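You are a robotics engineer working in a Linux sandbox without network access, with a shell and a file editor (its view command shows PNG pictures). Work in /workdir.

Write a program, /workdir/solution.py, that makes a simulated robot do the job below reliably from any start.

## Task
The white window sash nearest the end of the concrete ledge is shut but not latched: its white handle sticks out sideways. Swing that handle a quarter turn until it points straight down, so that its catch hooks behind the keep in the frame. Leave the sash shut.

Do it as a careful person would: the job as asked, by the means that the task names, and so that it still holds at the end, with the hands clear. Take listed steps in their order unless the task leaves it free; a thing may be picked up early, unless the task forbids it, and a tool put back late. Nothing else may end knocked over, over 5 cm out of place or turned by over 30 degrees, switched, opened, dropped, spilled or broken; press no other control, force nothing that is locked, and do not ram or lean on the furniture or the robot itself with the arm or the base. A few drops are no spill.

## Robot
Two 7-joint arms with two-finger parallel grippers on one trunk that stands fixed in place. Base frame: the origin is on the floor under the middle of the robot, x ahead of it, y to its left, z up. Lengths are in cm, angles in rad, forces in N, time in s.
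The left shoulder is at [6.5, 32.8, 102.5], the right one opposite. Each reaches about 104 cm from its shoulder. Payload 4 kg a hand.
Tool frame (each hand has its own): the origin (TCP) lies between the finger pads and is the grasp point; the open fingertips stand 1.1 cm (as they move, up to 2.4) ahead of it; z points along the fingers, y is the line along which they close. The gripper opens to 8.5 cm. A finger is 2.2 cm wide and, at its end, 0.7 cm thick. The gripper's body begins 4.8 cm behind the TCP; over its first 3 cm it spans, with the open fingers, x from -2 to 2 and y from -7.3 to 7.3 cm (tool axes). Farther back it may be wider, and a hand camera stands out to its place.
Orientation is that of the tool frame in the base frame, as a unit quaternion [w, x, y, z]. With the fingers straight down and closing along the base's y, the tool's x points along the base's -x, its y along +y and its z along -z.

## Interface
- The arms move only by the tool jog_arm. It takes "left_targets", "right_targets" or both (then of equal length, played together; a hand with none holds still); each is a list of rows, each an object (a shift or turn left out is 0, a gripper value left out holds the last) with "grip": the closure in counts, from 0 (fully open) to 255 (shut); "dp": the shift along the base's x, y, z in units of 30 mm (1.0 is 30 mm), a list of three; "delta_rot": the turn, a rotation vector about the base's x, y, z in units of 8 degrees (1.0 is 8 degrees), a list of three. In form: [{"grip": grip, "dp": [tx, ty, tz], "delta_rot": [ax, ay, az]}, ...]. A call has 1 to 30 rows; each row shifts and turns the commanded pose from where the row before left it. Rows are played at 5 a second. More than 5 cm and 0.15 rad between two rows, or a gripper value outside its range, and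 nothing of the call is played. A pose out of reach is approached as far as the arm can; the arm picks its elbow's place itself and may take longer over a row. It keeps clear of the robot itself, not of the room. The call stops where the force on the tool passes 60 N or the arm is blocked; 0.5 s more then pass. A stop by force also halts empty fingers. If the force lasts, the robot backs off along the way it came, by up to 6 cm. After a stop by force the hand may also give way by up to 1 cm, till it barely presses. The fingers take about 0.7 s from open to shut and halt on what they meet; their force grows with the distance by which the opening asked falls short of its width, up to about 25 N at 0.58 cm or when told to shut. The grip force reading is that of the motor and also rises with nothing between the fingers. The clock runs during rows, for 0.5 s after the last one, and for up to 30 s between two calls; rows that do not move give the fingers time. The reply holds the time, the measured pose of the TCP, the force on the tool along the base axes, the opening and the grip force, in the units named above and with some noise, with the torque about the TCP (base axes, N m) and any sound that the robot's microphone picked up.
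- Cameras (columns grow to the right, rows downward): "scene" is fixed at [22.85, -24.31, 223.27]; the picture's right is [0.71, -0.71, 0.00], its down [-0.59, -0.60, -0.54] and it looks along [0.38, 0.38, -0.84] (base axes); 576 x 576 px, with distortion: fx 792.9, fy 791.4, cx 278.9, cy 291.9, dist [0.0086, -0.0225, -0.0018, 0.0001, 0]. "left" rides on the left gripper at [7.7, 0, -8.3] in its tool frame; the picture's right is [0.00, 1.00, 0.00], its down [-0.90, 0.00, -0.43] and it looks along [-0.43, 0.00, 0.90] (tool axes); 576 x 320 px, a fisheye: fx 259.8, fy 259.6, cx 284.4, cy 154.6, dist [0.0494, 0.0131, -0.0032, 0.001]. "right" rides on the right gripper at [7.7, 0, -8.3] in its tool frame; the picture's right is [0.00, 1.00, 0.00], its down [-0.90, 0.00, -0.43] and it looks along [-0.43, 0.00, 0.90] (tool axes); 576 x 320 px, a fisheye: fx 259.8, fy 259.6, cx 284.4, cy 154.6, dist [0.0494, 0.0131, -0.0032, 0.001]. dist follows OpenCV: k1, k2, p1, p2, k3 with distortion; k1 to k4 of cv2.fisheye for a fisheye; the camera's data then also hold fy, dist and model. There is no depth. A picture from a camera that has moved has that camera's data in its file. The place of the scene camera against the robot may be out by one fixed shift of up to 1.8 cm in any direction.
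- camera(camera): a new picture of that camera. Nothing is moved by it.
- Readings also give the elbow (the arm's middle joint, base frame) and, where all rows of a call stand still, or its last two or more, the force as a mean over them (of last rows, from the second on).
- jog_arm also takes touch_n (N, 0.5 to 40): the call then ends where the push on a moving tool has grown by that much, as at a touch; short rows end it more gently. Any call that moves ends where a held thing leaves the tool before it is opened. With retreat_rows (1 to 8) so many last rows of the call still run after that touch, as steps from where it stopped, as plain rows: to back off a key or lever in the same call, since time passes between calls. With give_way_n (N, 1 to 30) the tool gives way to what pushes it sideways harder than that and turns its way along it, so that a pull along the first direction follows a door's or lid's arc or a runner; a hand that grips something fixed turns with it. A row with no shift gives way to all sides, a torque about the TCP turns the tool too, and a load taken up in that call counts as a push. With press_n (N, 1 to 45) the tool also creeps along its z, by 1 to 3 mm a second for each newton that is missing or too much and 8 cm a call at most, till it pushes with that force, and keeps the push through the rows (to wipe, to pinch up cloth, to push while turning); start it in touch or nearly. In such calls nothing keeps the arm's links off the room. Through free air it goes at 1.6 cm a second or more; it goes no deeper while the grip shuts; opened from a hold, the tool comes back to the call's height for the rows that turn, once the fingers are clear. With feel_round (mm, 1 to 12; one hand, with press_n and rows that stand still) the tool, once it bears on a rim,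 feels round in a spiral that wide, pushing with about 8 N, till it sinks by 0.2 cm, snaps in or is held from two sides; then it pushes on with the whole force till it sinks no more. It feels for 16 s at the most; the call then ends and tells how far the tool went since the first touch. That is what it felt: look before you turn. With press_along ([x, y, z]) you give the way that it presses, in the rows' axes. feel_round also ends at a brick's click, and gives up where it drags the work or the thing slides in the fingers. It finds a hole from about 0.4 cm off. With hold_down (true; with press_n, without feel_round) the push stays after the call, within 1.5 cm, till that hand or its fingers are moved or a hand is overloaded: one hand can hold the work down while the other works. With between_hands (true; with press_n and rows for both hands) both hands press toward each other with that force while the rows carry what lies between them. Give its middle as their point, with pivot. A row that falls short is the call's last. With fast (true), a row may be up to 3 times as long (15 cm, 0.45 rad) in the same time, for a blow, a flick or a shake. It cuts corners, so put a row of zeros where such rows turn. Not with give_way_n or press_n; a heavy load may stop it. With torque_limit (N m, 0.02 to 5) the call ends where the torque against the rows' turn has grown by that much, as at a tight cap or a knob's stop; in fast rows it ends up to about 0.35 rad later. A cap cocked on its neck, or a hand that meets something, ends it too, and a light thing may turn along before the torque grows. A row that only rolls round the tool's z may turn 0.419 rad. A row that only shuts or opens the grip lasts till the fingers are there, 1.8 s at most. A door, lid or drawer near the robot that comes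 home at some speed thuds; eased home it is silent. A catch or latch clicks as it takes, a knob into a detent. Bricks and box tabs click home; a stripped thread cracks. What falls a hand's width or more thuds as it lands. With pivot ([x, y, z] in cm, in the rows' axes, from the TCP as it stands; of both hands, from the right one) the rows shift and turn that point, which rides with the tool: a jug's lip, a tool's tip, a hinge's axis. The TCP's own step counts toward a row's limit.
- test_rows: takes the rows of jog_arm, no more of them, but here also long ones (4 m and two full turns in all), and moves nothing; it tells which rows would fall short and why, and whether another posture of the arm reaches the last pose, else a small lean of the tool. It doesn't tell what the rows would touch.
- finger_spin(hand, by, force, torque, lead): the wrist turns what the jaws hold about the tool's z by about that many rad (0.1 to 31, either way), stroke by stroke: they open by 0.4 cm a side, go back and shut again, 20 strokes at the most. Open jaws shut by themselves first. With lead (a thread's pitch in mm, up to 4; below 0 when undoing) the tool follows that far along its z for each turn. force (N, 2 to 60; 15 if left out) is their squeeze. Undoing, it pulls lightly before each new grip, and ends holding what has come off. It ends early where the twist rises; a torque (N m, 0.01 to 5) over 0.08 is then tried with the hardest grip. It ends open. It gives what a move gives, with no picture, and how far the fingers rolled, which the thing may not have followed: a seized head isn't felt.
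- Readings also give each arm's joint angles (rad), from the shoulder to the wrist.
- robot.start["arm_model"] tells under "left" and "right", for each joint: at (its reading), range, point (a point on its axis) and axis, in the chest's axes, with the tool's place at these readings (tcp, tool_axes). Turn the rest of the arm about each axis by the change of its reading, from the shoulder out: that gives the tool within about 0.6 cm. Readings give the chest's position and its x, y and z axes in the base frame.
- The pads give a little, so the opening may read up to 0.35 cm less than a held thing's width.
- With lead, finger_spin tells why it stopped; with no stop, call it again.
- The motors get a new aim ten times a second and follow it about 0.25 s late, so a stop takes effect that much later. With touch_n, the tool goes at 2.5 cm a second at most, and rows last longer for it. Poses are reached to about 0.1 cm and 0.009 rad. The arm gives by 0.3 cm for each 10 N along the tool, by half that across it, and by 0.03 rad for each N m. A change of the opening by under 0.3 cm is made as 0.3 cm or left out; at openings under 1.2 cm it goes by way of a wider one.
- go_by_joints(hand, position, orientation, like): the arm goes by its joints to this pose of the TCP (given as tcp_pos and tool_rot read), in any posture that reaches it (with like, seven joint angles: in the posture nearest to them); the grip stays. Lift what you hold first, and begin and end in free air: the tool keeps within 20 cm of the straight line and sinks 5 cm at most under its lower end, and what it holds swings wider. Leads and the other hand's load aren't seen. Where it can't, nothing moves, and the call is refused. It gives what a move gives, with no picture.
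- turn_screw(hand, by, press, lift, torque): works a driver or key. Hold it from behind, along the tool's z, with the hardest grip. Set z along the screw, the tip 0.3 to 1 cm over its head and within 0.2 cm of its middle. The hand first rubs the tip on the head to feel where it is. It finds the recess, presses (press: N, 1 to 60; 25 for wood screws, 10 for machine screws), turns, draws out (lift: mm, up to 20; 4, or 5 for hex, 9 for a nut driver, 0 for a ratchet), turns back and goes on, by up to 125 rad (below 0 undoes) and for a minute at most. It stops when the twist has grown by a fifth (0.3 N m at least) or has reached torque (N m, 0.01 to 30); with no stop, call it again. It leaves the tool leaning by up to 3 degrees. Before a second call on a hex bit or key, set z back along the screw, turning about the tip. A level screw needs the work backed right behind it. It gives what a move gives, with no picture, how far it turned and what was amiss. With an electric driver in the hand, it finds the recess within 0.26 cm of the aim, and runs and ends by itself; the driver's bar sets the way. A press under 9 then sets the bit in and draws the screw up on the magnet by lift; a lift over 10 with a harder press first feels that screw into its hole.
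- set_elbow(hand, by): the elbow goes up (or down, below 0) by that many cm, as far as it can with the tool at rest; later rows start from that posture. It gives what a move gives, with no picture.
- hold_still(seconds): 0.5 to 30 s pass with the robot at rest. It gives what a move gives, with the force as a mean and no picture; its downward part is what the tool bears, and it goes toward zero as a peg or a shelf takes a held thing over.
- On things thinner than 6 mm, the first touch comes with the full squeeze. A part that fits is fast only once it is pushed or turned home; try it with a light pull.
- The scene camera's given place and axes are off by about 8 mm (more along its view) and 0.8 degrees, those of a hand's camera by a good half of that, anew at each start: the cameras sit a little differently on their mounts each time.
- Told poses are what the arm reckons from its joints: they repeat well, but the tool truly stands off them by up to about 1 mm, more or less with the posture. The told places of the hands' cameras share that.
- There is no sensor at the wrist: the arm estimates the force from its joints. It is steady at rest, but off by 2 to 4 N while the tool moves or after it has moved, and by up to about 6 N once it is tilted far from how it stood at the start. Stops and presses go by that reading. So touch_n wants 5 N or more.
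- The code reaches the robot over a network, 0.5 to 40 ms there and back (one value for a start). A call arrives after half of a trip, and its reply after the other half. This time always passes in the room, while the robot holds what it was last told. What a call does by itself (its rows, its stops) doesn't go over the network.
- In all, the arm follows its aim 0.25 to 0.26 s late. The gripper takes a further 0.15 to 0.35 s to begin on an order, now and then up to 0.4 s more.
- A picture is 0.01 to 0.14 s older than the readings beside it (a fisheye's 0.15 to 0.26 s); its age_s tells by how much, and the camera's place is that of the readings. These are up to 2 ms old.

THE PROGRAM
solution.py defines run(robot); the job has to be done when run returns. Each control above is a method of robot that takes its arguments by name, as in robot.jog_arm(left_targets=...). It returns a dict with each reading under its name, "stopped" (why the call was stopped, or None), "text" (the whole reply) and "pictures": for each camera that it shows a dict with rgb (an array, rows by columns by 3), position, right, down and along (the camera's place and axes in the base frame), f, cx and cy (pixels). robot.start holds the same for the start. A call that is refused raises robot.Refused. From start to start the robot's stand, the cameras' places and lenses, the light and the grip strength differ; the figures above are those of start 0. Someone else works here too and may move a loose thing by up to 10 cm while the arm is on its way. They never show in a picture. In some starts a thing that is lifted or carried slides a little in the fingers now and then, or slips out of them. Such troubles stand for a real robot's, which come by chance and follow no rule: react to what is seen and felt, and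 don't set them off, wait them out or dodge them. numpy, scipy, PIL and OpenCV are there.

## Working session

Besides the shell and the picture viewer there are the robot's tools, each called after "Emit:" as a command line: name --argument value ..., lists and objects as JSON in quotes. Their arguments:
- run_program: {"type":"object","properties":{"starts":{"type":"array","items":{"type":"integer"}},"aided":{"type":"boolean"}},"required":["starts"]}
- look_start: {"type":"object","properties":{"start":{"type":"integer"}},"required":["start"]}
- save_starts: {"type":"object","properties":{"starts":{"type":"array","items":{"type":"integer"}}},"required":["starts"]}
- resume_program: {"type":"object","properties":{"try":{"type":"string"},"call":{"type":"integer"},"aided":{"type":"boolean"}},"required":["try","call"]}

Start 0 reads:
time: 0.0
left_tcp_pos: [37.4, 33.47, 112.98]
left_tool_rot: [0.001, 0.001, 1.0, 0.001]
left_contact_force: [0.0, 0.0, 0.0]
left_wrist_torque: [0.0, 0.0, 0.0]
left_gripper_width: 8.51
left_grasp_force: 0.0
left_joint angles: [1.906, -0.579, 1.161, 1.62, 0.538, 1.749, 2.435]
left_elbow: [14.31, 54.0, 137.99]
right_tcp_pos: [37.35, -33.56, 112.9]
right_tool_rot: [0.0, 0.0, 1.0, -0.001]
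right_contact_force: [0.0, 0.0, 0.0]
right_wrist_torque: [0.0, 0.0, 0.0]
right_gripper_width: 8.51
right_grasp_force: 0.1
right_joint angles: [1.517, 0.241, 1.895, 1.623, -0.229, 1.597, -2.761]
right_elbow: [7.98, -22.42, 143.21]
chest position: [0.0, 0.01, 102.48]
chest axes: [[1.0, 0.0, 0.0], [0.0, 1.0, 0.0], [0.0, 0.0, 1.0]]
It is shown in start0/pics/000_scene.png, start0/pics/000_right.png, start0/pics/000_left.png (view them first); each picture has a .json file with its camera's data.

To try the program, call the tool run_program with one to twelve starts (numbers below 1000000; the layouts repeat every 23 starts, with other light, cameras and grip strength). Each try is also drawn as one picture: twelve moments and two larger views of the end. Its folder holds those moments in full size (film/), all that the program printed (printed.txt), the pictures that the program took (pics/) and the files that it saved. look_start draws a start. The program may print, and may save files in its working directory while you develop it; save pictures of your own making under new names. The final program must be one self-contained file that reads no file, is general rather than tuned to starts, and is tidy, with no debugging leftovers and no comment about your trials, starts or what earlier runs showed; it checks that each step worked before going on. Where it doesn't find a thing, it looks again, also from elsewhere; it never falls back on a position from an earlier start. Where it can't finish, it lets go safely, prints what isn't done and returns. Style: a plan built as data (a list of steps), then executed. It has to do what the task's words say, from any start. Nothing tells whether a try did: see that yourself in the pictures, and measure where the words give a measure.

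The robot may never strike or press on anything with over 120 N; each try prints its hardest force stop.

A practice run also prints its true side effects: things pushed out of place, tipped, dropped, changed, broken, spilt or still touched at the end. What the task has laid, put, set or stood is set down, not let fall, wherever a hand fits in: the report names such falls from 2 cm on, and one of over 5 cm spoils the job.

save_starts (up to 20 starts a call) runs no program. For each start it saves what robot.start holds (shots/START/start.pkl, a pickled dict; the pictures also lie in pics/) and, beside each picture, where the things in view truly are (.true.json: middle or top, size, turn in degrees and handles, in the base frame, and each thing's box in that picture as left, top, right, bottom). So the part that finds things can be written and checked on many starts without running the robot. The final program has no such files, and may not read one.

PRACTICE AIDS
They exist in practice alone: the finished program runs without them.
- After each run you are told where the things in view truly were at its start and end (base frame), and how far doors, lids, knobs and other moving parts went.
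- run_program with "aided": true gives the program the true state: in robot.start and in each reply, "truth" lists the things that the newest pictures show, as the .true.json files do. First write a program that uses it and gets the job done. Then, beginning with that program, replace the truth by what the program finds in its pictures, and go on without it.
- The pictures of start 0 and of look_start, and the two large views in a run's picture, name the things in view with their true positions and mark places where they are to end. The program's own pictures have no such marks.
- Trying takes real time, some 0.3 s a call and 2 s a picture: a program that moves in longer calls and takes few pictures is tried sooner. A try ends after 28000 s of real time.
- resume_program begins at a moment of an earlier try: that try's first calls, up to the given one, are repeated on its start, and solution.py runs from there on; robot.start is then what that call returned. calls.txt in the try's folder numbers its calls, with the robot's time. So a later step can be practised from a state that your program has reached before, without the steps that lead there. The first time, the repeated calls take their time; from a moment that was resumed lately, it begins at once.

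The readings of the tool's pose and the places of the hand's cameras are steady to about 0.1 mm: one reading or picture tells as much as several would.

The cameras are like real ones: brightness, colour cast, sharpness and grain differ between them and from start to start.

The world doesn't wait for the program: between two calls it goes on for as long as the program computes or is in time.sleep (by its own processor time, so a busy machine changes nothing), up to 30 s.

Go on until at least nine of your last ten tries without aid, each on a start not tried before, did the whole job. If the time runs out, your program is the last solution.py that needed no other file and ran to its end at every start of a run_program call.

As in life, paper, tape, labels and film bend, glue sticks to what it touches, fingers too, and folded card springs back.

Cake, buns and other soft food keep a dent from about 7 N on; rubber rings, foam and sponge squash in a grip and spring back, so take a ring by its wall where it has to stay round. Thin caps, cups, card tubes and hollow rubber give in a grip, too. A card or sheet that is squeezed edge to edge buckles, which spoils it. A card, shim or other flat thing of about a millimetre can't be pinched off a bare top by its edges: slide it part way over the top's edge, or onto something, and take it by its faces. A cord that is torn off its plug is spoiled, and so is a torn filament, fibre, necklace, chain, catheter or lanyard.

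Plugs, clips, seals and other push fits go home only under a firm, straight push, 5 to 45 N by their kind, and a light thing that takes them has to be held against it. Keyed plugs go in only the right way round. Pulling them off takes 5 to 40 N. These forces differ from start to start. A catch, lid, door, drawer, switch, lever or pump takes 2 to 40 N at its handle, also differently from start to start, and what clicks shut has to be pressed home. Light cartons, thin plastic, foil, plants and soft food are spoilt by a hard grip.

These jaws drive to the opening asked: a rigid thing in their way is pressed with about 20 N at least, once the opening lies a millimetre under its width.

```bash
cd /workdir; ls -laR . | head -50; cat start0/pics/*.json
```

```text
.:
total 16
drwxr-xr-x  4 agent agent 4096 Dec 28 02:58 .
drwxr-xr-x 22 root  root  4096 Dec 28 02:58 ..
drwxr-xr-x  2 agent agent 4096 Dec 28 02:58 pics
drwxr-xr-x  3 agent agent 4096 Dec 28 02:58 start0

./pics:
total 8
drwxr-xr-x 2 agent agent 4096 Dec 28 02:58 .
drwxr-xr-x 4 agent agent 4096 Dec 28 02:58 ..

./start0:
total 12
drwxr-xr-x 3 agent agent 4096 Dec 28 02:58 .
drwxr-xr-x 4 agent agent 4096 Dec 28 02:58 ..
drwxr-xr-x 2 agent agent 4096 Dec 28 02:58 pics

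./start0/pics:
total 892
drwxr-xr-x 2 agent agent   4096 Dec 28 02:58 .
drwxr-xr-x 3 agent agent   4096 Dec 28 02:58 ..
-rw-r--r-- 1 agent agent    267 Jan  1  1970 000_left.json
-rw-r--r-- 1 agent agent 233524 Jan  1  1970 000_left.png
-rw-r--r-- 1 agent agent    271 Jan  1  1970 000_right.json
-rw-r--r-- 1 agent agent 240701 Jan  1  1970 000_right.png
-rw-r--r-- 1 agent agent    276 Jan  1  1970 000_scene.json
-rw-r--r-- 1 agent agent 412831 Jan  1  1970 000_scene.png
{"position": [29.74, 33.56, 121.2], "right": [0.0007, 1.0, 0.0011], "down": [0.9018, -0.0012, 0.4321], "along": [0.4321, 0.0007, -0.9018], "f": 259.8, "cx": 284.4, "cy": 154.6, "fy": 259.6, "dist": [0.0494, 0.0131, -0.0032, 0.001], "model": "fisheye", "age_s": 0.209}{"position": [29.62, -33.56, 121.27], "right": [-0.0002, 1.0, -0.0007], "down": [0.9026, 0.0005, 0.4304], "along": [0.4304, -0.0005, -0.9026], "f": 259.8, "cx": 284.4, "cy": 154.6, "fy": 259.6, "dist": [0.0494, 0.0131, -0.0032, 0.001], "model": "fisheye", "age_s": 0.215}{"position": [22.85, -24.31, 223.27], "right": [0.7087, -0.7055, 0.0], "down": [-0.5942, -0.5969, -0.5391], "along": [0.3803, 0.3821, -0.8422], "f": 792.9, "cx": 278.9, "cy": 291.9, "fy": 791.4, "dist": [0.0086, -0.0225, -0.0018, 0.0001, 0], "model": "radial", "age_s": 0.037}
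```

View /workdir/start0/pics/000_scene.png

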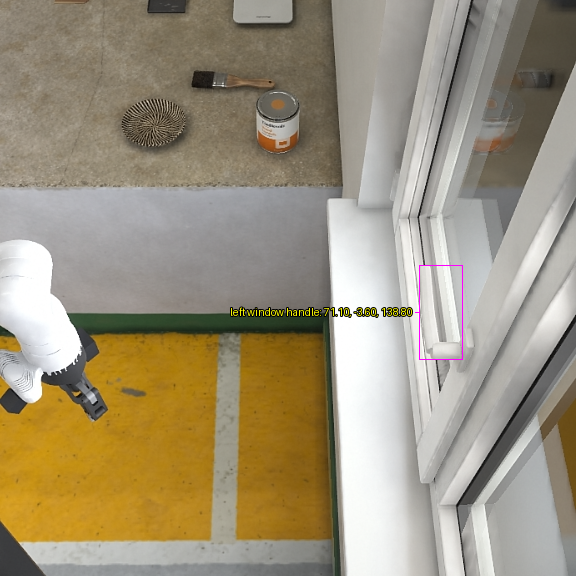

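View /workdir/start0/pics/000_right.png

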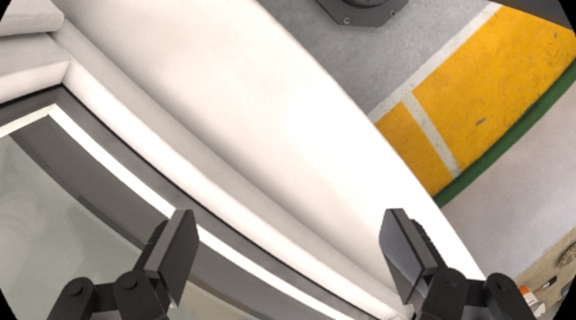

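View /workdir/start0/pics/000_left.png

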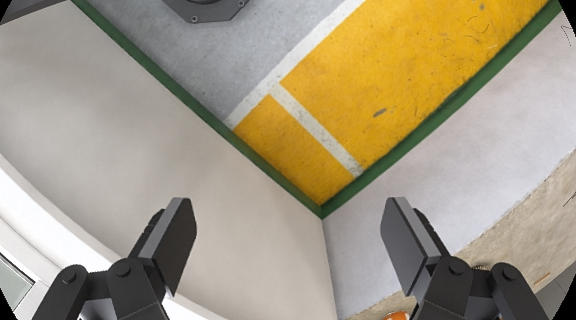

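Emit:
save_starts --starts '[0,1,2,3,4,5,6,7,8,9,10,11,12,13,14,15,16,17,18,19]'

```text
shots/0: start.pkl, pics/000_scene.true.json, pics/000_right.true.json, pics/000_left.true.json
shots/1: start.pkl, pics/000_scene.true.json, pics/000_right.true.json, pics/000_left.true.json
shots/2: start.pkl, pics/000_scene.true.json, pics/000_right.true.json, pics/000_left.true.json
shots/3: start.pkl, pics/000_scene.true.json, pics/000_right.true.json, pics/000_left.true.json
shots/4: start.pkl, pics/000_scene.true.json, pics/000_right.true.json, pics/000_left.true.json
shots/5: start.pkl, pics/000_scene.true.json, pics/000_right.true.json, pics/000_left.true.json
shots/6: start.pkl, pics/000_scene.true.json, pics/000_right.true.json, pics/000_left.true.json
shots/7: start.pkl, pics/000_scene.true.json, pics/000_right.true.json, pics/000_left.true.json
shots/8: start.pkl, pics/000_scene.true.json, pics/000_right.true.json, pics/000_left.true.json
shots/9: start.pkl, pics/000_scene.true.json, pics/000_right.true.json, pics/000_left.true.json
shots/10: start.pkl, pics/000_scene.true.json, pics/000_right.true.json, pics/000_left.true.json
shots/11: start.pkl, pics/000_scene.true.json, pics/000_right.true.json, pics/000_left.true.json
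shots/12: start.pkl, pics/000_scene.true.json, pics/000_right.true.json, pics/000_left.true.json
shots/13: start.pkl, pics/000_scene.true.json, pics/000_right.true.json, pics/000_left.true.json
shots/14: start.pkl, pics/000_scene.true.json, pics/000_right.true.json, pics/000_left.true.json
shots/15: start.pkl, pics/000_scene.true.json, pics/000_right.true.json, pics/000_left.true.json
shots/16: start.pkl, pics/000_scene.true.json, pics/000_right.true.json, pics/000_left.true.json
shots/17: start.pkl, pics/000_scene.true.json, pics/000_right.true.json, pics/000_left.true.json
shots/18: start.pkl, pics/000_scene.true.json, pics/000_right.true.json, pics/000_left.true.json
shots/19: start.pkl, pics/000_scene.true.json, pics/000_right.true.json, pics/000_left.true.json
```

```bash
cd /workdir; ls -R shots | head -40; nproc; free -g; python3 -V; python3 -c "import cv2,scipy,numpy;print(cv2.__version__,scipy.__version__,numpy.__version__)"; pip list 2>/dev/null
```

```text
shots:
0
1
10
11
12
13
14
15
16
17
18
19
2
3
4
5
6
7
8
9

shots/0:
pics
start.pkl

shots/0/pics:
000_left.json
000_left.png
000_left.true.json
000_right.json
000_right.png
000_right.true.json
000_scene.json
000_scene.png
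000_scene.true.json

shots/1:
pics
start.pkl
2
               total        used        free      shared  buff/cache   available
Mem:               3           0           3           0           0           3
Swap:              0           0           0
Python 3.13.15
4.12.0 1.16.1 2.3.5
```

Emit:
save_starts --starts '[20,21,22,23,24,25,26,27,28,29,30,31,32,33,34,35,36,37,38,39]'

```text
shots/20: start.pkl, pics/000_scene.true.json, pics/000_right.true.json, pics/000_left.true.json
shots/21: start.pkl, pics/000_scene.true.json, pics/000_right.true.json, pics/000_left.true.json
shots/22: start.pkl, pics/000_scene.true.json, pics/000_right.true.json, pics/000_left.true.json
shots/23: start.pkl, pics/000_scene.true.json, pics/000_right.true.json, pics/000_left.true.json
shots/24: start.pkl, pics/000_scene.true.json, pics/000_right.true.json, pics/000_left.true.json
shots/25: start.pkl, pics/000_scene.true.json, pics/000_right.true.json, pics/000_left.true.json
shots/26: start.pkl, pics/000_scene.true.json, pics/000_right.true.json, pics/000_left.true.json
shots/27: start.pkl, pics/000_scene.true.json, pics/000_right.true.json, pics/000_left.true.json
shots/28: start.pkl, pics/000_scene.true.json, pics/000_right.true.json, pics/000_left.true.json
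shots/29: start.pkl, pics/000_scene.true.json, pics/000_right.true.json, pics/000_left.true.json
shots/30: start.pkl, pics/000_scene.true.json, pics/000_right.true.json, pics/000_left.true.json
shots/31: start.pkl, pics/000_scene.true.json, pics/000_right.true.json, pics/000_left.true.json
shots/32: start.pkl, pics/000_scene.true.json, pics/000_right.true.json, pics/000_left.true.json
shots/33: start.pkl, pics/000_scene.true.json, pics/000_right.true.json, pics/000_left.true.json
shots/34: start.pkl, pics/000_scene.true.json, pics/000_right.true.json, pics/000_left.true.json
shots/35: start.pkl, pics/000_scene.true.json, pics/000_right.true.json, pics/000_left.true.json
shots/36: start.pkl, pics/000_scene.true.json, pics/000_right.true.json, pics/000_left.true.json
shots/37: start.pkl, pics/000_scene.true.json, pics/000_right.true.json, pics/000_left.true.json
shots/38: start.pkl, pics/000_scene.true.json, pics/000_right.true.json, pics/000_left.true.json
shots/39: start.pkl, pics/000_scene.true.json, pics/000_right.true.json, pics/000_left.true.json
```

```bash
cd /workdir; cat shots/0/pics/*.true.json; echo; python3 -c "
import pickle,numpy as np
d=pickle.load(open('shots/0/start.pkl','rb'))
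for k,v in d.items():
    if k=='pictures':
        for c,p in v.items(): print(c,{a:(b if a!='rgb' else b.shape) for a,b in p.items()})
    else: print(k,repr(v))
"
```

```text
{"time_s": 0.0, "things": [{"name": "left window handle", "centre": [71.1, -3.6, 138.8], "handles": [[73.3, -0.4, 138.8]], "moves": "turns", "axis": [0.71, -0.71, 0.0], "pivot": [70.6, -9.0, 138.8], "now": 90.0, "shut_open": [0.0, 90.0]}]}{"time_s": 0.0, "things": [{"name": "left window handle", "centre": [71.1, -3.6, 138.8], "handles": [[73.3, -0.4, 138.8]], "moves": "turns", "axis": [0.71, -0.71, 0.0], "pivot": [70.6, -9.0, 138.8], "now": 90.0, "shut_open": [0.0, 90.0]}]}{"time_s": 0.0, "things": [{"name": "left window handle", "centre": [71.1, -3.6, 138.8], "handles": [[73.3, -0.4, 138.8]], "moves": "turns", "axis": [0.71, -0.71, 0.0], "pivot": [70.6, -9.0, 138.8], "now": 90.0, "shut_open": [0.0, 90.0], "box": [419, 265, 462, 359]}]}
stopped None
text 'time: 0.0\nleft_tcp_pos: [37.4, 33.47, 112.98]\nleft_tool_rot: [0.001, 0.001, 1.0, 0.001]\nleft_contact_force: [0.0, 0.0, 0.0]\nleft_wrist_torque: [0.0, 0.0, 0.0]\nleft_gripper_width: 8.51\nleft_grasp_force: 0.0\nleft_joint angles: [1.906, -0.579, 1.161, 1.62, 0.538, 1.749, 2.435]\nleft_elbow: [14.31, 54.0, 137.99]\nright_tcp_pos: [37.35, -33.56, 112.9]\nright_tool_rot: [0.0, 0.0, 1.0, -0.001]\nright_contact_force: [0.0, 0.0, 0.0]\nright_wrist_torque: [0.0, 0.0, 0.0]\nright_gripper_width: 8.51\nright_grasp_force: 0.1\nright_joint angles: [1.517, 0.241, 1.895, 1.623, -0.229, 1.597, -2.761]\nright_elbow: [7.98, -22.42, 143.21]\nchest position: [0.0, 0.01, 102.48]\nchest axes: [[1.0, 0.0, 0.0], [0.0, 1.0, 0.0], [0.0, 0.0, 1.0]]'
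time 0.0
left_tcp_pos [37.4, 33.47, 112.98]
left_tool_rot [0.001, 0.001, 1.0, 0.001]
left_contact_force [0.0, 0.0, 0.0]
left_wrist_torque [0.0, 0.0, 0.0]
left_gripper_width 8.51
left_grasp_force 0.0
left_joint angles [1.906, -0.579, 1.161, 1.62, 0.538, 1.749, 2.435]
left_elbow [14.31, 54.0, 137.99]
right_tcp_pos [37.35, -33.56, 112.9]
right_tool_rot [0.0, 0.0, 1.0, -0.001]
right_contact_force [0.0, 0.0, 0.0]
right_wrist_torque [0.0, 0.0, 0.0]
right_gripper_width 8.51
right_grasp_force 0.1
right_joint angles [1.517, 0.241, 1.895, 1.623, -0.229, 1.597, -2.761]
right_elbow [7.98, -22.42, 143.21]
chest position [0.0, 0.01, 102.48]
chest axes [[1.0, 0.0, 0.0], [0.0, 1.0, 0.0], [0.0, 0.0, 1.0]]
scene {'position': array([ 22.85, -24.31, 223.27]), 'right': array([ 0.7087, -0.7055,  0.    ]), 'down': array([-0.5942, -0.5969, -0.5391]), 'along': array([ 0.3803,  0.3821, -0.8422]), 'f': 792.9, 'cx': 278.9, 'cy': 291.9, 'fy': 791.4, 'dist': array([ 0.0086, -0.0225, -0.0018,  0.0001,  0.    ]), 'model': 'radial', 'age_s': 0.037, 'rgb': (576, 576, 3)}
right {'position': array([ 29.62, -33.56, 121.27]), 'right': array([-2.e-04,  1.e+00, -7.e-04]), 'down': array([9.026e-01, 5.000e-04, 4.304e-01]), 'along': array([ 4.304e-01, -5.000e-04, -9.026e-01]), 'f': 259.8, 'cx': 284.4, 'cy': 154.6, 'fy': 259.6, 'dist': array([ 0.0494,  0.0131, -0.0032,  0.001 ]), 'model': 'fisheye', 'age_s': 0.215, 'rgb': (320, 576, 3)}
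left {'position': array([ 29.74,  33.56, 121.2 ]), 'right': array([7.0e-04, 1.0e+00, 1.1e-03]), 'down': array([ 0.9018, -0.0012,  0.4321]), 'along': array([ 4.321e-01,  7.000e-04, -9.018e-01]), 'f': 259.8, 'cx': 284.4, 'cy': 154.6, 'fy': 259.6, 'dist': array([ 0.0494,  0.0131, -0.0032,  0.001 ]), 'model': 'fisheye', 'age_s': 0.209, 'rgb': (320, 576, 3)}
arm_model {'left': {'at': [1.90573, -0.57927, 1.16117, 1.61897, 0.53721, 1.74865, 2.43456], 'range': [[-3.05433, 3.05433], [-2.19911, 2.19911], [-3.05433, 3.05433], [0.03491, 2.53073], [-3.05433, 3.05433], [-2.04204, 2.04204], [-3.05433, 3.05433]], 'point': [[6.0, 33.0, -12.84], [6.51, 32.82, 0.0], [10.89, 43.49, 17.61], [14.28, 53.99, 35.53], [29.45, 40.26, 39.55], [37.36, 33.46, 41.43], [37.37, 33.46, 24.69]], 'axis': [[0.0, 0.0, -1.0], [0.9444, -0.3287, 0.0], [0.1799, 0.5169, 0.8369], [0.6284, 0.5941, -0.5021], [0.7472, -0.6404, 0.1775], [0.6505, 0.7595, 0.0018], [0.0017, 0.0009, -1.0]], 'slides': [False, False, False, False, False, False, False], 'tcp': [37.4, 33.48, 10.48], 'tool_axes': [[-1.0, 0.0012, -0.0017], [0.0012, 1.0, 0.0009], [0.0017, 0.0009, -1.0]]}, 'right': {'at': [1.51634, 0.24173, 1.89455, 1.62263, -0.22777, 1.59645, -2.76041], 'range': [[-3.05433, 3.05433], [-2.19911, 2.19911], [-3.05433, 3.05433], [0.03491, 2.53073], [-3.05433, 3.05433], [-2.04204, 2.04204], [-3.05433, 3.05433]], 'point': [[6.0, -33.0, -12.84], [6.54, -33.03, 0.0], [7.45, -28.04, 20.43], [7.96, -22.43, 40.71], [27.53, -29.61, 41.1], [37.37, -33.54, 41.37], [37.37, -33.54, 24.63]], 'axis': [[0.0, 0.0, 1.0], [-0.9985, 0.0545, 0.0], [-0.013, -0.239, -0.9709], [0.3678, 0.9018, -0.2269], [-0.9279, 0.372, -0.0258], [0.3721, 0.9282, -0.0011], [0.0003, 0.0011, 1.0]], 'slides': [False, False, False, False, False, False, False], 'tcp': [37.36,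 -33.55, 10.42], 'tool_axes': [[-1.0, 0.0001, 0.0003], [0.0001, 1.0, -0.0011], [-0.0003, -0.0011, -1.0]]}}
```

```bash
cd /workdir; python3 -c "
import pickle,json,numpy as np
for s in range(40):
    d=pickle.load(open(f'shots/{s}/start.pkl','rb'))
    t=json.load(open(f'shots/{s}/pics/000_scene.true.json'))['things']
    p=d['pictures']['scene']
    print(s,d['left_tcp_pos'],d['right_tcp_pos'],d['chest position'],'cam',p['position'],p['along'],p['f'],p['rgb'].shape)
    for x in t: print('    ',x)
"
python3 -c "
import cv2,numpy as np
for k in range(4):
    ims=[cv2.imread(f'/workdir/shots/{s}/pics/000_scene.png') for s in range(k*6,k*6+6)]
    ims=[cv2.resize(i,(576,576)) for i in ims]
    cv2.imwrite(f'/workdir/pics/m{k}.png',np.vstack([np.hstack(ims[:3]),np.hstack(ims[3:])]))
"
```

```text
0 [37.4, 33.47, 112.98] [37.35, -33.56, 112.9] [0.0, 0.01, 102.48] cam [ 22.85 -24.31 223.27] [ 0.3803  0.3821 -0.8422] 792.9 (576, 576, 3)
     {'name': 'left window handle', 'centre': [71.1, -3.6, 138.8], 'handles': [[73.3, -0.4, 138.8]], 'moves': 'turns', 'axis': [0.71, -0.71, 0.0], 'pivot': [70.6, -9.0, 138.8], 'now': 90.0, 'shut_open': [0.0, 90.0], 'box': [419, 265, 462, 359]}
1 [37.34, 33.56, 112.91] [37.37, -33.48, 112.92] [0.0, 0.01, 102.48] cam [ 50.1    5.44 230.77] [ 0.2254 -0.0272 -0.9739] 792.9 (576, 576, 3)
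     {'name': 'left window handle', 'centre': [78.2, 3.4, 138.8], 'handles': [[80.4, 6.7, 138.8]], 'moves': 'turns', 'axis': [0.71, -0.71, 0.0], 'pivot': [77.7, -1.9, 138.8], 'now': 90.0, 'shut_open': [0.0, 90.0], 'box': [210, 213, 310, 282]}
2 [37.4, 33.53, 112.97] [37.43, -33.6, 112.91] [-0.01, -0.01, 102.49] cam [ 31.28   8.27 228.85] [ 0.408  -0.1053 -0.9069] 792.9 (576, 576, 3)
     {'name': 'left window handle', 'centre': [74.7, -0.1, 138.8], 'handles': [[76.8, 3.2, 138.8]], 'moves': 'turns', 'axis': [0.71, -0.71, 0.0], 'pivot': [74.2, -5.5, 138.8], 'now': 90.0, 'shut_open': [0.0, 90.0], 'box': [199, 249, 299, 304]}
3 [37.41, 33.56, 112.95] [37.41, -33.52, 112.94] [0.01, 0.01, 102.5] cam [ 45.54  26.68 223.55] [ 0.1663 -0.4184 -0.8929] 792.9 (576, 576, 3)
     {'name': 'left window handle', 'centre': [71.1, -3.6, 138.8], 'handles': [[73.3, -0.4, 138.8]], 'moves': 'turns', 'axis': [0.71, -0.71, 0.0], 'pivot': [70.6, -9.0, 138.8], 'now': 90.0, 'shut_open': [0.0, 90.0], 'box': [100, 295, 209, 364]}
4 [37.37, 33.57, 112.92] [37.37, -33.53, 112.93] [0.01, 0.0, 102.48] cam [ 60.29  15.34 228.44] [ 0.0916 -0.1637 -0.9823] 792.9 (576, 576, 3)
     {'name': 'left window handle', 'centre': [78.2, 3.4, 138.8], 'handles': [[80.4, 6.7, 138.8]], 'moves': 'turns', 'axis': [0.71, -0.71, 0.0], 'pivot': [77.7, -1.9, 138.8], 'now': 90.0, 'shut_open': [0.0, 90.0], 'box': [136, 234, 248, 294]}
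5 [37.3, 33.53, 112.95] [37.36, -33.61, 112.94] [-0.01, -0.0, 102.49] cam [ 31.6   -9.47 228.49] [ 0.4008  0.138  -0.9057] 792.9 (576, 576, 3)
     {'name': 'left window handle', 'centre': [74.7, -0.1, 138.8], 'handles': [[76.8, 3.2, 138.8]], 'moves': 'turns', 'axis': [0.71, -0.71, 0.0], 'pivot': [74.2, -5.5, 138.8], 'now': 90.0, 'shut_open': [0.0, 90.0], 'box': [279, 239, 350, 325]}
6 [37.37, 33.58, 112.92] [37.43, -33.54, 112.92] [0.01, -0.0, 102.47] cam [ 29.78  19.54 225.38] [ 0.3877 -0.2978 -0.8723] 792.9 (576, 576, 3)
     {'name': 'left window handle', 'centre': [71.1, -3.6, 138.8], 'handles': [[73.3, -0.4, 138.8]], 'moves': 'turns', 'axis': [0.71, -0.71, 0.0], 'pivot': [70.6, -9.0, 138.8], 'now': 90.0, 'shut_open': [0.0, 90.0], 'box': [174, 295, 281, 329]}
7 [37.33, 33.62, 112.92] [37.37, -33.53, 112.93] [-0.02, -0.01, 102.47] cam [ 33.25 -14.94 228.83] [ 0.4076  0.2418 -0.8806] 792.9 (576, 576, 3)
     {'name': 'left window handle', 'centre': [78.2, 3.4, 138.8], 'handles': [[80.4, 6.7, 138.8]], 'moves': 'turns', 'axis': [0.71, -0.71, 0.0], 'pivot': [77.7, -1.9, 138.8], 'now': 90.0, 'shut_open': [0.0, 90.0], 'box': [301, 249, 354, 337]}
8 [37.4, 33.53, 112.94] [37.42, -33.46, 112.91] [-0.0, -0.01, 102.47] cam [ 62.    15.49 225.77] [ 0.0226 -0.2108 -0.9773] 792.9 (576, 576, 3)
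     {'name': 'left window handle', 'centre': [74.7, -0.1, 138.8], 'handles': [[76.8, 3.2, 138.8]], 'moves': 'turns', 'axis': [0.71, -0.71, 0.0], 'pivot': [74.2, -5.5, 138.8], 'now': 90.0, 'shut_open': [0.0, 90.0], 'box': [120, 269, 218, 366]}
9 [37.37, 33.55, 112.93] [37.4, -33.49, 112.93] [-0.01, 0.01, 102.45] cam [ 54.61  37.43 223.39] [ 0.1616 -0.4583 -0.874 ] 792.9 (576, 576, 3)
     {'name': 'left window handle', 'centre': [78.2, 3.4, 138.8], 'handles': [[80.4, 6.7, 138.8]], 'moves': 'turns', 'axis': [0.71, -0.71, 0.0], 'pivot': [77.7, -1.9, 138.8], 'now': 90.0, 'shut_open': [0.0, 90.0], 'box': [124, 321, 230, 392]}
10 [37.39, 33.61, 112.96] [37.36, -33.57, 112.92] [-0.01, -0.0, 102.45] cam [ 30.06  27.6  224.93] [ 0.3472 -0.4169 -0.84  ] 792.9 (576, 576, 3)
     {'name': 'left window handle', 'centre': [74.7, -0.1, 138.8], 'handles': [[76.8, 3.2, 138.8]], 'moves': 'turns', 'axis': [0.71, -0.71, 0.0], 'pivot': [74.2, -5.5, 138.8], 'now': 90.0, 'shut_open': [0.0, 90.0], 'box': [67, 298, 175, 334]}
11 [37.38, 33.52, 112.93] [37.39, -33.51, 112.89] [-0.0, 0.01, 102.47] cam [ 34.06  -0.62 230.68] [ 0.4075  0.0549 -0.9116] 792.9 (576, 576, 3)
     {'name': 'left window handle', 'centre': [78.2, 3.4, 138.8], 'handles': [[80.4, 6.7, 138.8]], 'moves': 'turns', 'axis': [0.71, -0.71, 0.0], 'pivot': [77.7, -1.9, 138.8], 'now': 90.0, 'shut_open': [0.0, 90.0], 'box': [254, 237, 337, 316]}
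12 [37.39, 33.54, 112.94] [37.38, -33.53, 112.93] [-0.01, 0.02, 102.49] cam [ 54.46  18.08 226.85] [ 0.0863 -0.263  -0.9609] 792.9 (576, 576, 3)
     {'name': 'left window handle', 'centre': [74.7, -0.1, 138.8], 'handles': [[76.8, 3.2, 138.8]], 'moves': 'turns', 'axis': [0.71, -0.71, 0.0], 'pivot': [74.2, -5.5, 138.8], 'now': 90.0, 'shut_open': [0.0, 90.0], 'box': [92, 269, 201, 347]}
13 [37.35, 33.55, 112.92] [37.36, -33.54, 112.92] [0.01, 0.01, 102.49] cam [ 50.87  30.34 226.43] [ 0.1522 -0.3873 -0.9093] 792.9 (576, 576, 3)
     {'name': 'left window handle', 'centre': [78.2, 3.4, 138.8], 'handles': [[80.4, 6.7, 138.8]], 'moves': 'turns', 'axis': [0.71, -0.71, 0.0], 'pivot': [77.7, -1.9, 138.8], 'now': 90.0, 'shut_open': [0.0, 90.0], 'box': [84, 308, 192, 378]}
14 [37.36, 33.55, 112.89] [37.41, -33.47, 112.95] [0.01, 0.01, 102.49] cam [ 49.01  25.24 225.85] [ 0.1486 -0.3607 -0.9208] 792.9 (576, 576, 3)
     {'name': 'left window handle', 'centre': [74.7, -0.1, 138.8], 'handles': [[76.8, 3.2, 138.8]], 'moves': 'turns', 'axis': [0.71, -0.71, 0.0], 'pivot': [74.2, -5.5, 138.8], 'now': 90.0, 'shut_open': [0.0, 90.0], 'box': [108, 286, 216, 357]}
15 [37.36, 33.66, 112.94] [37.36, -33.55, 112.93] [-0.01, -0.01, 102.47] cam [ 24.91   2.35 228.21] [ 0.4766 -0.0268 -0.8787] 792.9 (576, 576, 3)
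     {'name': 'left window handle', 'centre': [74.7, -0.1, 138.8], 'handles': [[76.8, 3.2, 138.8]], 'moves': 'turns', 'axis': [0.71, -0.71, 0.0], 'pivot': [74.2, -5.5, 138.8], 'now': 90.0, 'shut_open': [0.0, 90.0], 'box': [228, 247, 321, 314]}
16 [37.37, 33.59, 112.93] [37.36, -33.56, 112.91] [-0.0, -0.0, 102.48] cam [ 22.6   21.95 225.23] [ 0.4176 -0.3561 -0.8359] 792.9 (576, 576, 3)
     {'name': 'left window handle', 'centre': [74.7, -0.1, 138.8], 'handles': [[76.8, 3.2, 138.8]], 'moves': 'turns', 'axis': [0.71, -0.71, 0.0], 'pivot': [74.2, -5.5, 138.8], 'now': 90.0, 'shut_open': [0.0, 90.0], 'box': [77, 298, 183, 330]}
17 [37.37, 33.52, 112.91] [37.36, -33.5, 112.9] [-0.01, -0.01, 102.48] cam [ 46.27  28.19 225.2 ] [ 0.1789 -0.4018 -0.8981] 792.9 (576, 576, 3)
     {'name': 'left window handle', 'centre': [74.7, -0.1, 138.8], 'handles': [[76.8, 3.2, 138.8]], 'moves': 'turns', 'axis': [0.71, -0.71, 0.0], 'pivot': [74.2, -5.5, 138.8], 'now': 90.0, 'shut_open': [0.0, 90.0], 'box': [80, 318, 189, 383]}
18 [37.36, 33.51, 112.93] [37.37, -33.51, 112.9] [0.01, -0.0, 102.48] cam [ 22.84   2.56 227.81] [ 0.4979 -0.0294 -0.8667] 792.9 (576, 576, 3)
     {'name': 'left window handle', 'centre': [74.7, -0.1, 138.8], 'handles': [[76.8, 3.2, 138.8]], 'moves': 'turns', 'axis': [0.71, -0.71, 0.0], 'pivot': [74.2, -5.5, 138.8], 'now': 90.0, 'shut_open': [0.0, 90.0], 'box': [219, 249, 311, 314]}
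19 [37.4, 33.51, 112.95] [37.36, -33.54, 112.92] [-0.02, -0.0, 102.48] cam [ 36.02  -3.41 229.37] [ 0.354   0.0565 -0.9336] 792.9 (576, 576, 3)
     {'name': 'left window handle', 'centre': [74.7, -0.1, 138.8], 'handles': [[76.8, 3.2, 138.8]], 'moves': 'turns', 'axis': [0.71, -0.71, 0.0], 'pivot': [74.2, -5.5, 138.8], 'now': 90.0, 'shut_open': [0.0, 90.0], 'box': [255, 224, 341, 306]}
20 [37.37, 33.53, 112.94] [37.37, -33.52, 112.91] [0.02, 0.01, 102.48] cam [ 18.37  -3.49 226.64] [ 0.5423  0.0519 -0.8386] 792.9 (576, 576, 3)
     {'name': 'left window handle', 'centre': [74.7, -0.1, 138.8], 'handles': [[76.8, 3.2, 138.8]], 'moves': 'turns', 'axis': [0.71, -0.71, 0.0], 'pivot': [74.2, -5.5, 138.8], 'now': 90.0, 'shut_open': [0.0, 90.0], 'box': [250, 255, 332, 324]}
21 [37.41, 33.56, 112.93] [37.38, -33.56, 112.95] [0.01, -0.02, 102.48] cam [ 20.7   22.22 224.72] [ 0.4338 -0.3579 -0.8269] 792.9 (576, 576, 3)
     {'name': 'left window handle', 'centre': [74.7, -0.1, 138.8], 'handles': [[76.8, 3.2, 138.8]], 'moves': 'turns', 'axis': [0.71, -0.71, 0.0], 'pivot': [74.2, -5.5, 138.8], 'now': 90.0, 'shut_open': [0.0, 90.0], 'box': [79, 291, 185, 322]}
22 [37.37, 33.56, 112.89] [37.37, -33.57, 112.92] [-0.01, -0.0, 102.46] cam [ 57.15  13.34 227.18] [ 0.0617 -0.2194 -0.9737] 792.9 (576, 576, 3)
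     {'name': 'left window handle', 'centre': [74.7, -0.1, 138.8], 'handles': [[76.8, 3.2, 138.8]], 'moves': 'turns', 'axis': [0.71, -0.71, 0.0], 'pivot': [74.2, -5.5, 138.8], 'now': 90.0, 'shut_open': [0.0, 90.0], 'box': [102, 279, 208, 363]}
23 [37.38, 33.61, 112.92] [37.38, -33.53, 112.93] [-0.01, -0.0, 102.48] cam [ 20.45  -7.21 225.96] [ 0.4953  0.0665 -0.8662] 792.9 (576, 576, 3)
     {'name': 'left window handle', 'centre': [71.1, -3.6, 138.8], 'handles': [[73.3, -0.4, 138.8]], 'moves': 'turns', 'axis': [0.71, -0.71, 0.0], 'pivot': [70.6, -9.0, 138.8], 'now': 90.0, 'shut_open': [0.0, 90.0], 'box': [263, 254, 348, 333]}
24 [37.34, 33.6, 112.93] [37.38, -33.55, 112.92] [0.01, -0.0, 102.48] cam [ 21.24 -23.6  224.39] [ 0.4271  0.4232 -0.799 ] 792.9 (576, 576, 3)
     {'name': 'left window handle', 'centre': [78.2, 3.4, 138.8], 'handles': [[80.4, 6.7, 138.8]], 'moves': 'turns', 'axis': [0.71, -0.71, 0.0], 'pivot': [77.7, -1.9, 138.8], 'now': 90.0, 'shut_open': [0.0, 90.0], 'box': [424, 271, 464, 356]}
25 [37.39, 33.55, 112.91] [37.38, -33.53, 112.91] [-0.01, 0.01, 102.48] cam [ 56.24  15.92 226.94] [ 0.0708 -0.2459 -0.9667] 792.9 (576, 576, 3)
     {'name': 'left window handle', 'centre': [74.7, -0.1, 138.8], 'handles': [[76.8, 3.2, 138.8]], 'moves': 'turns', 'axis': [0.71, -0.71, 0.0], 'pivot': [74.2, -5.5, 138.8], 'now': 90.0, 'shut_open': [0.0, 90.0], 'box': [84, 278, 191, 359]}
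26 [37.35, 33.56, 112.93] [37.36, -33.5, 112.95] [-0.01, -0.01, 102.49] cam [ 22.08 -25.45 222.77] [ 0.3883  0.3949 -0.8326] 792.9 (576, 576, 3)
     {'name': 'left window handle', 'centre': [71.1, -3.6, 138.8], 'handles': [[73.3, -0.4, 138.8]], 'moves': 'turns', 'axis': [0.71, -0.71, 0.0], 'pivot': [70.6, -9.0, 138.8], 'now': 90.0, 'shut_open': [0.0, 90.0], 'box': [436, 283, 478, 379]}
27 [37.35, 33.55, 112.91] [37.37, -33.53, 112.91] [0.01, -0.01, 102.47] cam [ 56.82  18.3  228.6 ] [ 0.0855 -0.242  -0.9665] 792.9 (576, 576, 3)
     {'name': 'left window handle', 'centre': [78.2, 3.4, 138.8], 'handles': [[80.4, 6.7, 138.8]], 'moves': 'turns', 'axis': [0.71, -0.71, 0.0], 'pivot': [77.7, -1.9, 138.8], 'now': 90.0, 'shut_open': [0.0, 90.0], 'box': [87, 294, 194, 370]}
28 [37.37, 33.54, 112.95] [37.38, -33.44, 112.92] [-0.0, -0.0, 102.46] cam [ 21.15   5.49 227.35] [ 0.515  -0.0667 -0.8546] 792.9 (576, 576, 3)
     {'name': 'left window handle', 'centre': [74.7, -0.1, 138.8], 'handles': [[76.8, 3.2, 138.8]], 'moves': 'turns', 'axis': [0.71, -0.71, 0.0], 'pivot': [74.2, -5.5, 138.8], 'now': 90.0, 'shut_open': [0.0, 90.0], 'box': [216, 261, 310, 319]}
29 [37.4, 33.52, 112.95] [37.33, -33.61, 112.94] [-0.0, 0.0, 102.48] cam [  4.64   2.83 221.03] [ 0.5631 -0.0421 -0.8253] 700.9 (576, 576, 3)
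     {'name': 'left window handle', 'centre': [71.1, -3.6, 138.8], 'handles': [[73.3, -0.4, 138.8]], 'moves': 'turns', 'axis': [0.71, -0.71, 0.0], 'pivot': [70.6, -9.0, 138.8], 'now': 90.0, 'shut_open': [0.0, 90.0], 'box': [250, 211, 330, 263]}
30 [37.38, 33.53, 112.93] [37.31, -33.48, 112.88] [0.01, 0.0, 102.5] cam [ 46.45  11.11 230.68] [ 0.2697 -0.1049 -0.9572] 792.9 (576, 576, 3)
     {'name': 'left window handle', 'centre': [78.2, 3.4, 138.8], 'handles': [[80.4, 6.7, 138.8]], 'moves': 'turns', 'axis': [0.71, -0.71, 0.0], 'pivot': [77.7, -1.9, 138.8], 'now': 90.0, 'shut_open': [0.0, 90.0], 'box': [175, 242, 282, 291]}
31 [37.37, 33.58, 112.92] [37.37, -33.54, 112.91] [-0.01, 0.01, 102.48] cam [ 40.2   -6.38 229.27] [ 0.3031  0.1019 -0.9475] 792.9 (576, 576, 3)
     {'name': 'left window handle', 'centre': [74.7, -0.1, 138.8], 'handles': [[76.8, 3.2, 138.8]], 'moves': 'turns', 'axis': [0.71, -0.71, 0.0], 'pivot': [74.2, -5.5, 138.8], 'now': 90.0, 'shut_open': [0.0, 90.0], 'box': [290, 200, 365, 295]}
32 [37.37, 33.54, 112.91] [37.39, -33.56, 112.94] [-0.02, -0.01, 102.5] cam [ 34.7   -9.77 229.88] [ 0.3953  0.1769 -0.9013] 792.9 (576, 576, 3)
     {'name': 'left window handle', 'centre': [78.2, 3.4, 138.8], 'handles': [[80.4, 6.7, 138.8]], 'moves': 'turns', 'axis': [0.71, -0.71, 0.0], 'pivot': [77.7, -1.9, 138.8], 'now': 90.0, 'shut_open': [0.0, 90.0], 'box': [281, 234, 345, 324]}
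33 [37.39, 33.49, 112.97] [37.36, -33.6, 112.95] [0.01, -0.0, 102.5] cam [ 42.74   8.56 229.29] [ 0.2763 -0.1132 -0.9544] 792.9 (576, 576, 3)
     {'name': 'left window handle', 'centre': [74.7, -0.1, 138.8], 'handles': [[76.8, 3.2, 138.8]], 'moves': 'turns', 'axis': [0.71, -0.71, 0.0], 'pivot': [74.2, -5.5, 138.8], 'now': 90.0, 'shut_open': [0.0, 90.0], 'box': [179, 241, 288, 291]}
34 [37.36, 33.57, 112.93] [37.36, -33.54, 112.91] [0.0, -0.02, 102.49] cam [ 28.58  15.66 229.19] [ 0.4658 -0.1567 -0.8709] 792.9 (576, 576, 3)
     {'name': 'left window handle', 'centre': [78.2, 3.4, 138.8], 'handles': [[80.4, 6.7, 138.8]], 'moves': 'turns', 'axis': [0.71, -0.71, 0.0], 'pivot': [77.7, -1.9, 138.8], 'now': 90.0, 'shut_open': [0.0, 90.0], 'box': [182, 264, 281, 311]}
35 [37.39, 33.48, 112.97] [37.39, -33.49, 112.95] [0.0, -0.0, 102.49] cam [ 28.32  27.24 224.8 ] [ 0.3644 -0.4137 -0.8343] 792.9 (576, 576, 3)
     {'name': 'left window handle', 'centre': [74.7, -0.1, 138.8], 'handles': [[76.8, 3.2, 138.8]], 'moves': 'turns', 'axis': [0.71, -0.71, 0.0], 'pivot': [74.2, -5.5, 138.8], 'now': 90.0, 'shut_open': [0.0, 90.0], 'box': [68, 310, 175, 346]}
36 [37.33, 33.54, 112.89] [37.37, -33.52, 112.92] [0.0, 0.01, 102.48] cam [ 57.31  23.47 227.46] [ 0.0868 -0.3067 -0.9479] 792.9 (576, 576, 3)
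     {'name': 'left window handle', 'centre': [78.2, 3.4, 138.8], 'handles': [[80.4, 6.7, 138.8]], 'moves': 'turns', 'axis': [0.71, -0.71, 0.0], 'pivot': [77.7, -1.9, 138.8], 'now': 90.0, 'shut_open': [0.0, 90.0], 'box': [107, 312, 211, 390]}
37 [37.36, 33.53, 112.92] [37.37, -33.53, 112.94] [0.01, -0.02, 102.47] cam [ 22.59 -15.09 226.19] [ 0.4948  0.2033 -0.8449] 792.9 (576, 576, 3)
     {'name': 'left window handle', 'centre': [74.7, -0.1, 138.8], 'handles': [[76.8, 3.2, 138.8]], 'moves': 'turns', 'axis': [0.71, -0.71, 0.0], 'pivot': [74.2, -5.5, 138.8], 'now': 90.0, 'shut_open': [0.0, 90.0], 'box': [294, 277, 359, 359]}
38 [37.39, 33.48, 112.99] [37.38, -33.53, 112.94] [0.0, 0.0, 102.49] cam [ 39.74  18.35 227.95] [ 0.3104 -0.2452 -0.9184] 792.9 (576, 576, 3)
     {'name': 'left window handle', 'centre': [74.7, -0.1, 138.8], 'handles': [[76.8, 3.2, 138.8]], 'moves': 'turns', 'axis': [0.71, -0.71, 0.0], 'pivot': [74.2, -5.5, 138.8], 'now': 90.0, 'shut_open': [0.0, 90.0], 'box': [160, 278, 268, 311]}
39 [37.4, 33.56, 112.94] [37.37, -33.53, 112.93] [0.0, 0.01, 102.51] cam [ 33.81   2.04 229.36] [ 0.3803 -0.0227 -0.9246] 792.9 (576, 576, 3)
     {'name': 'left window handle', 'centre': [74.7, -0.1, 138.8], 'handles': [[76.8, 3.2, 138.8]], 'moves': 'turns', 'axis': [0.71, -0.71, 0.0], 'pivot': [74.2, -5.5, 138.8], 'now': 90.0, 'shut_open': [0.0, 90.0], 'box': [227, 216, 322, 285]}
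```

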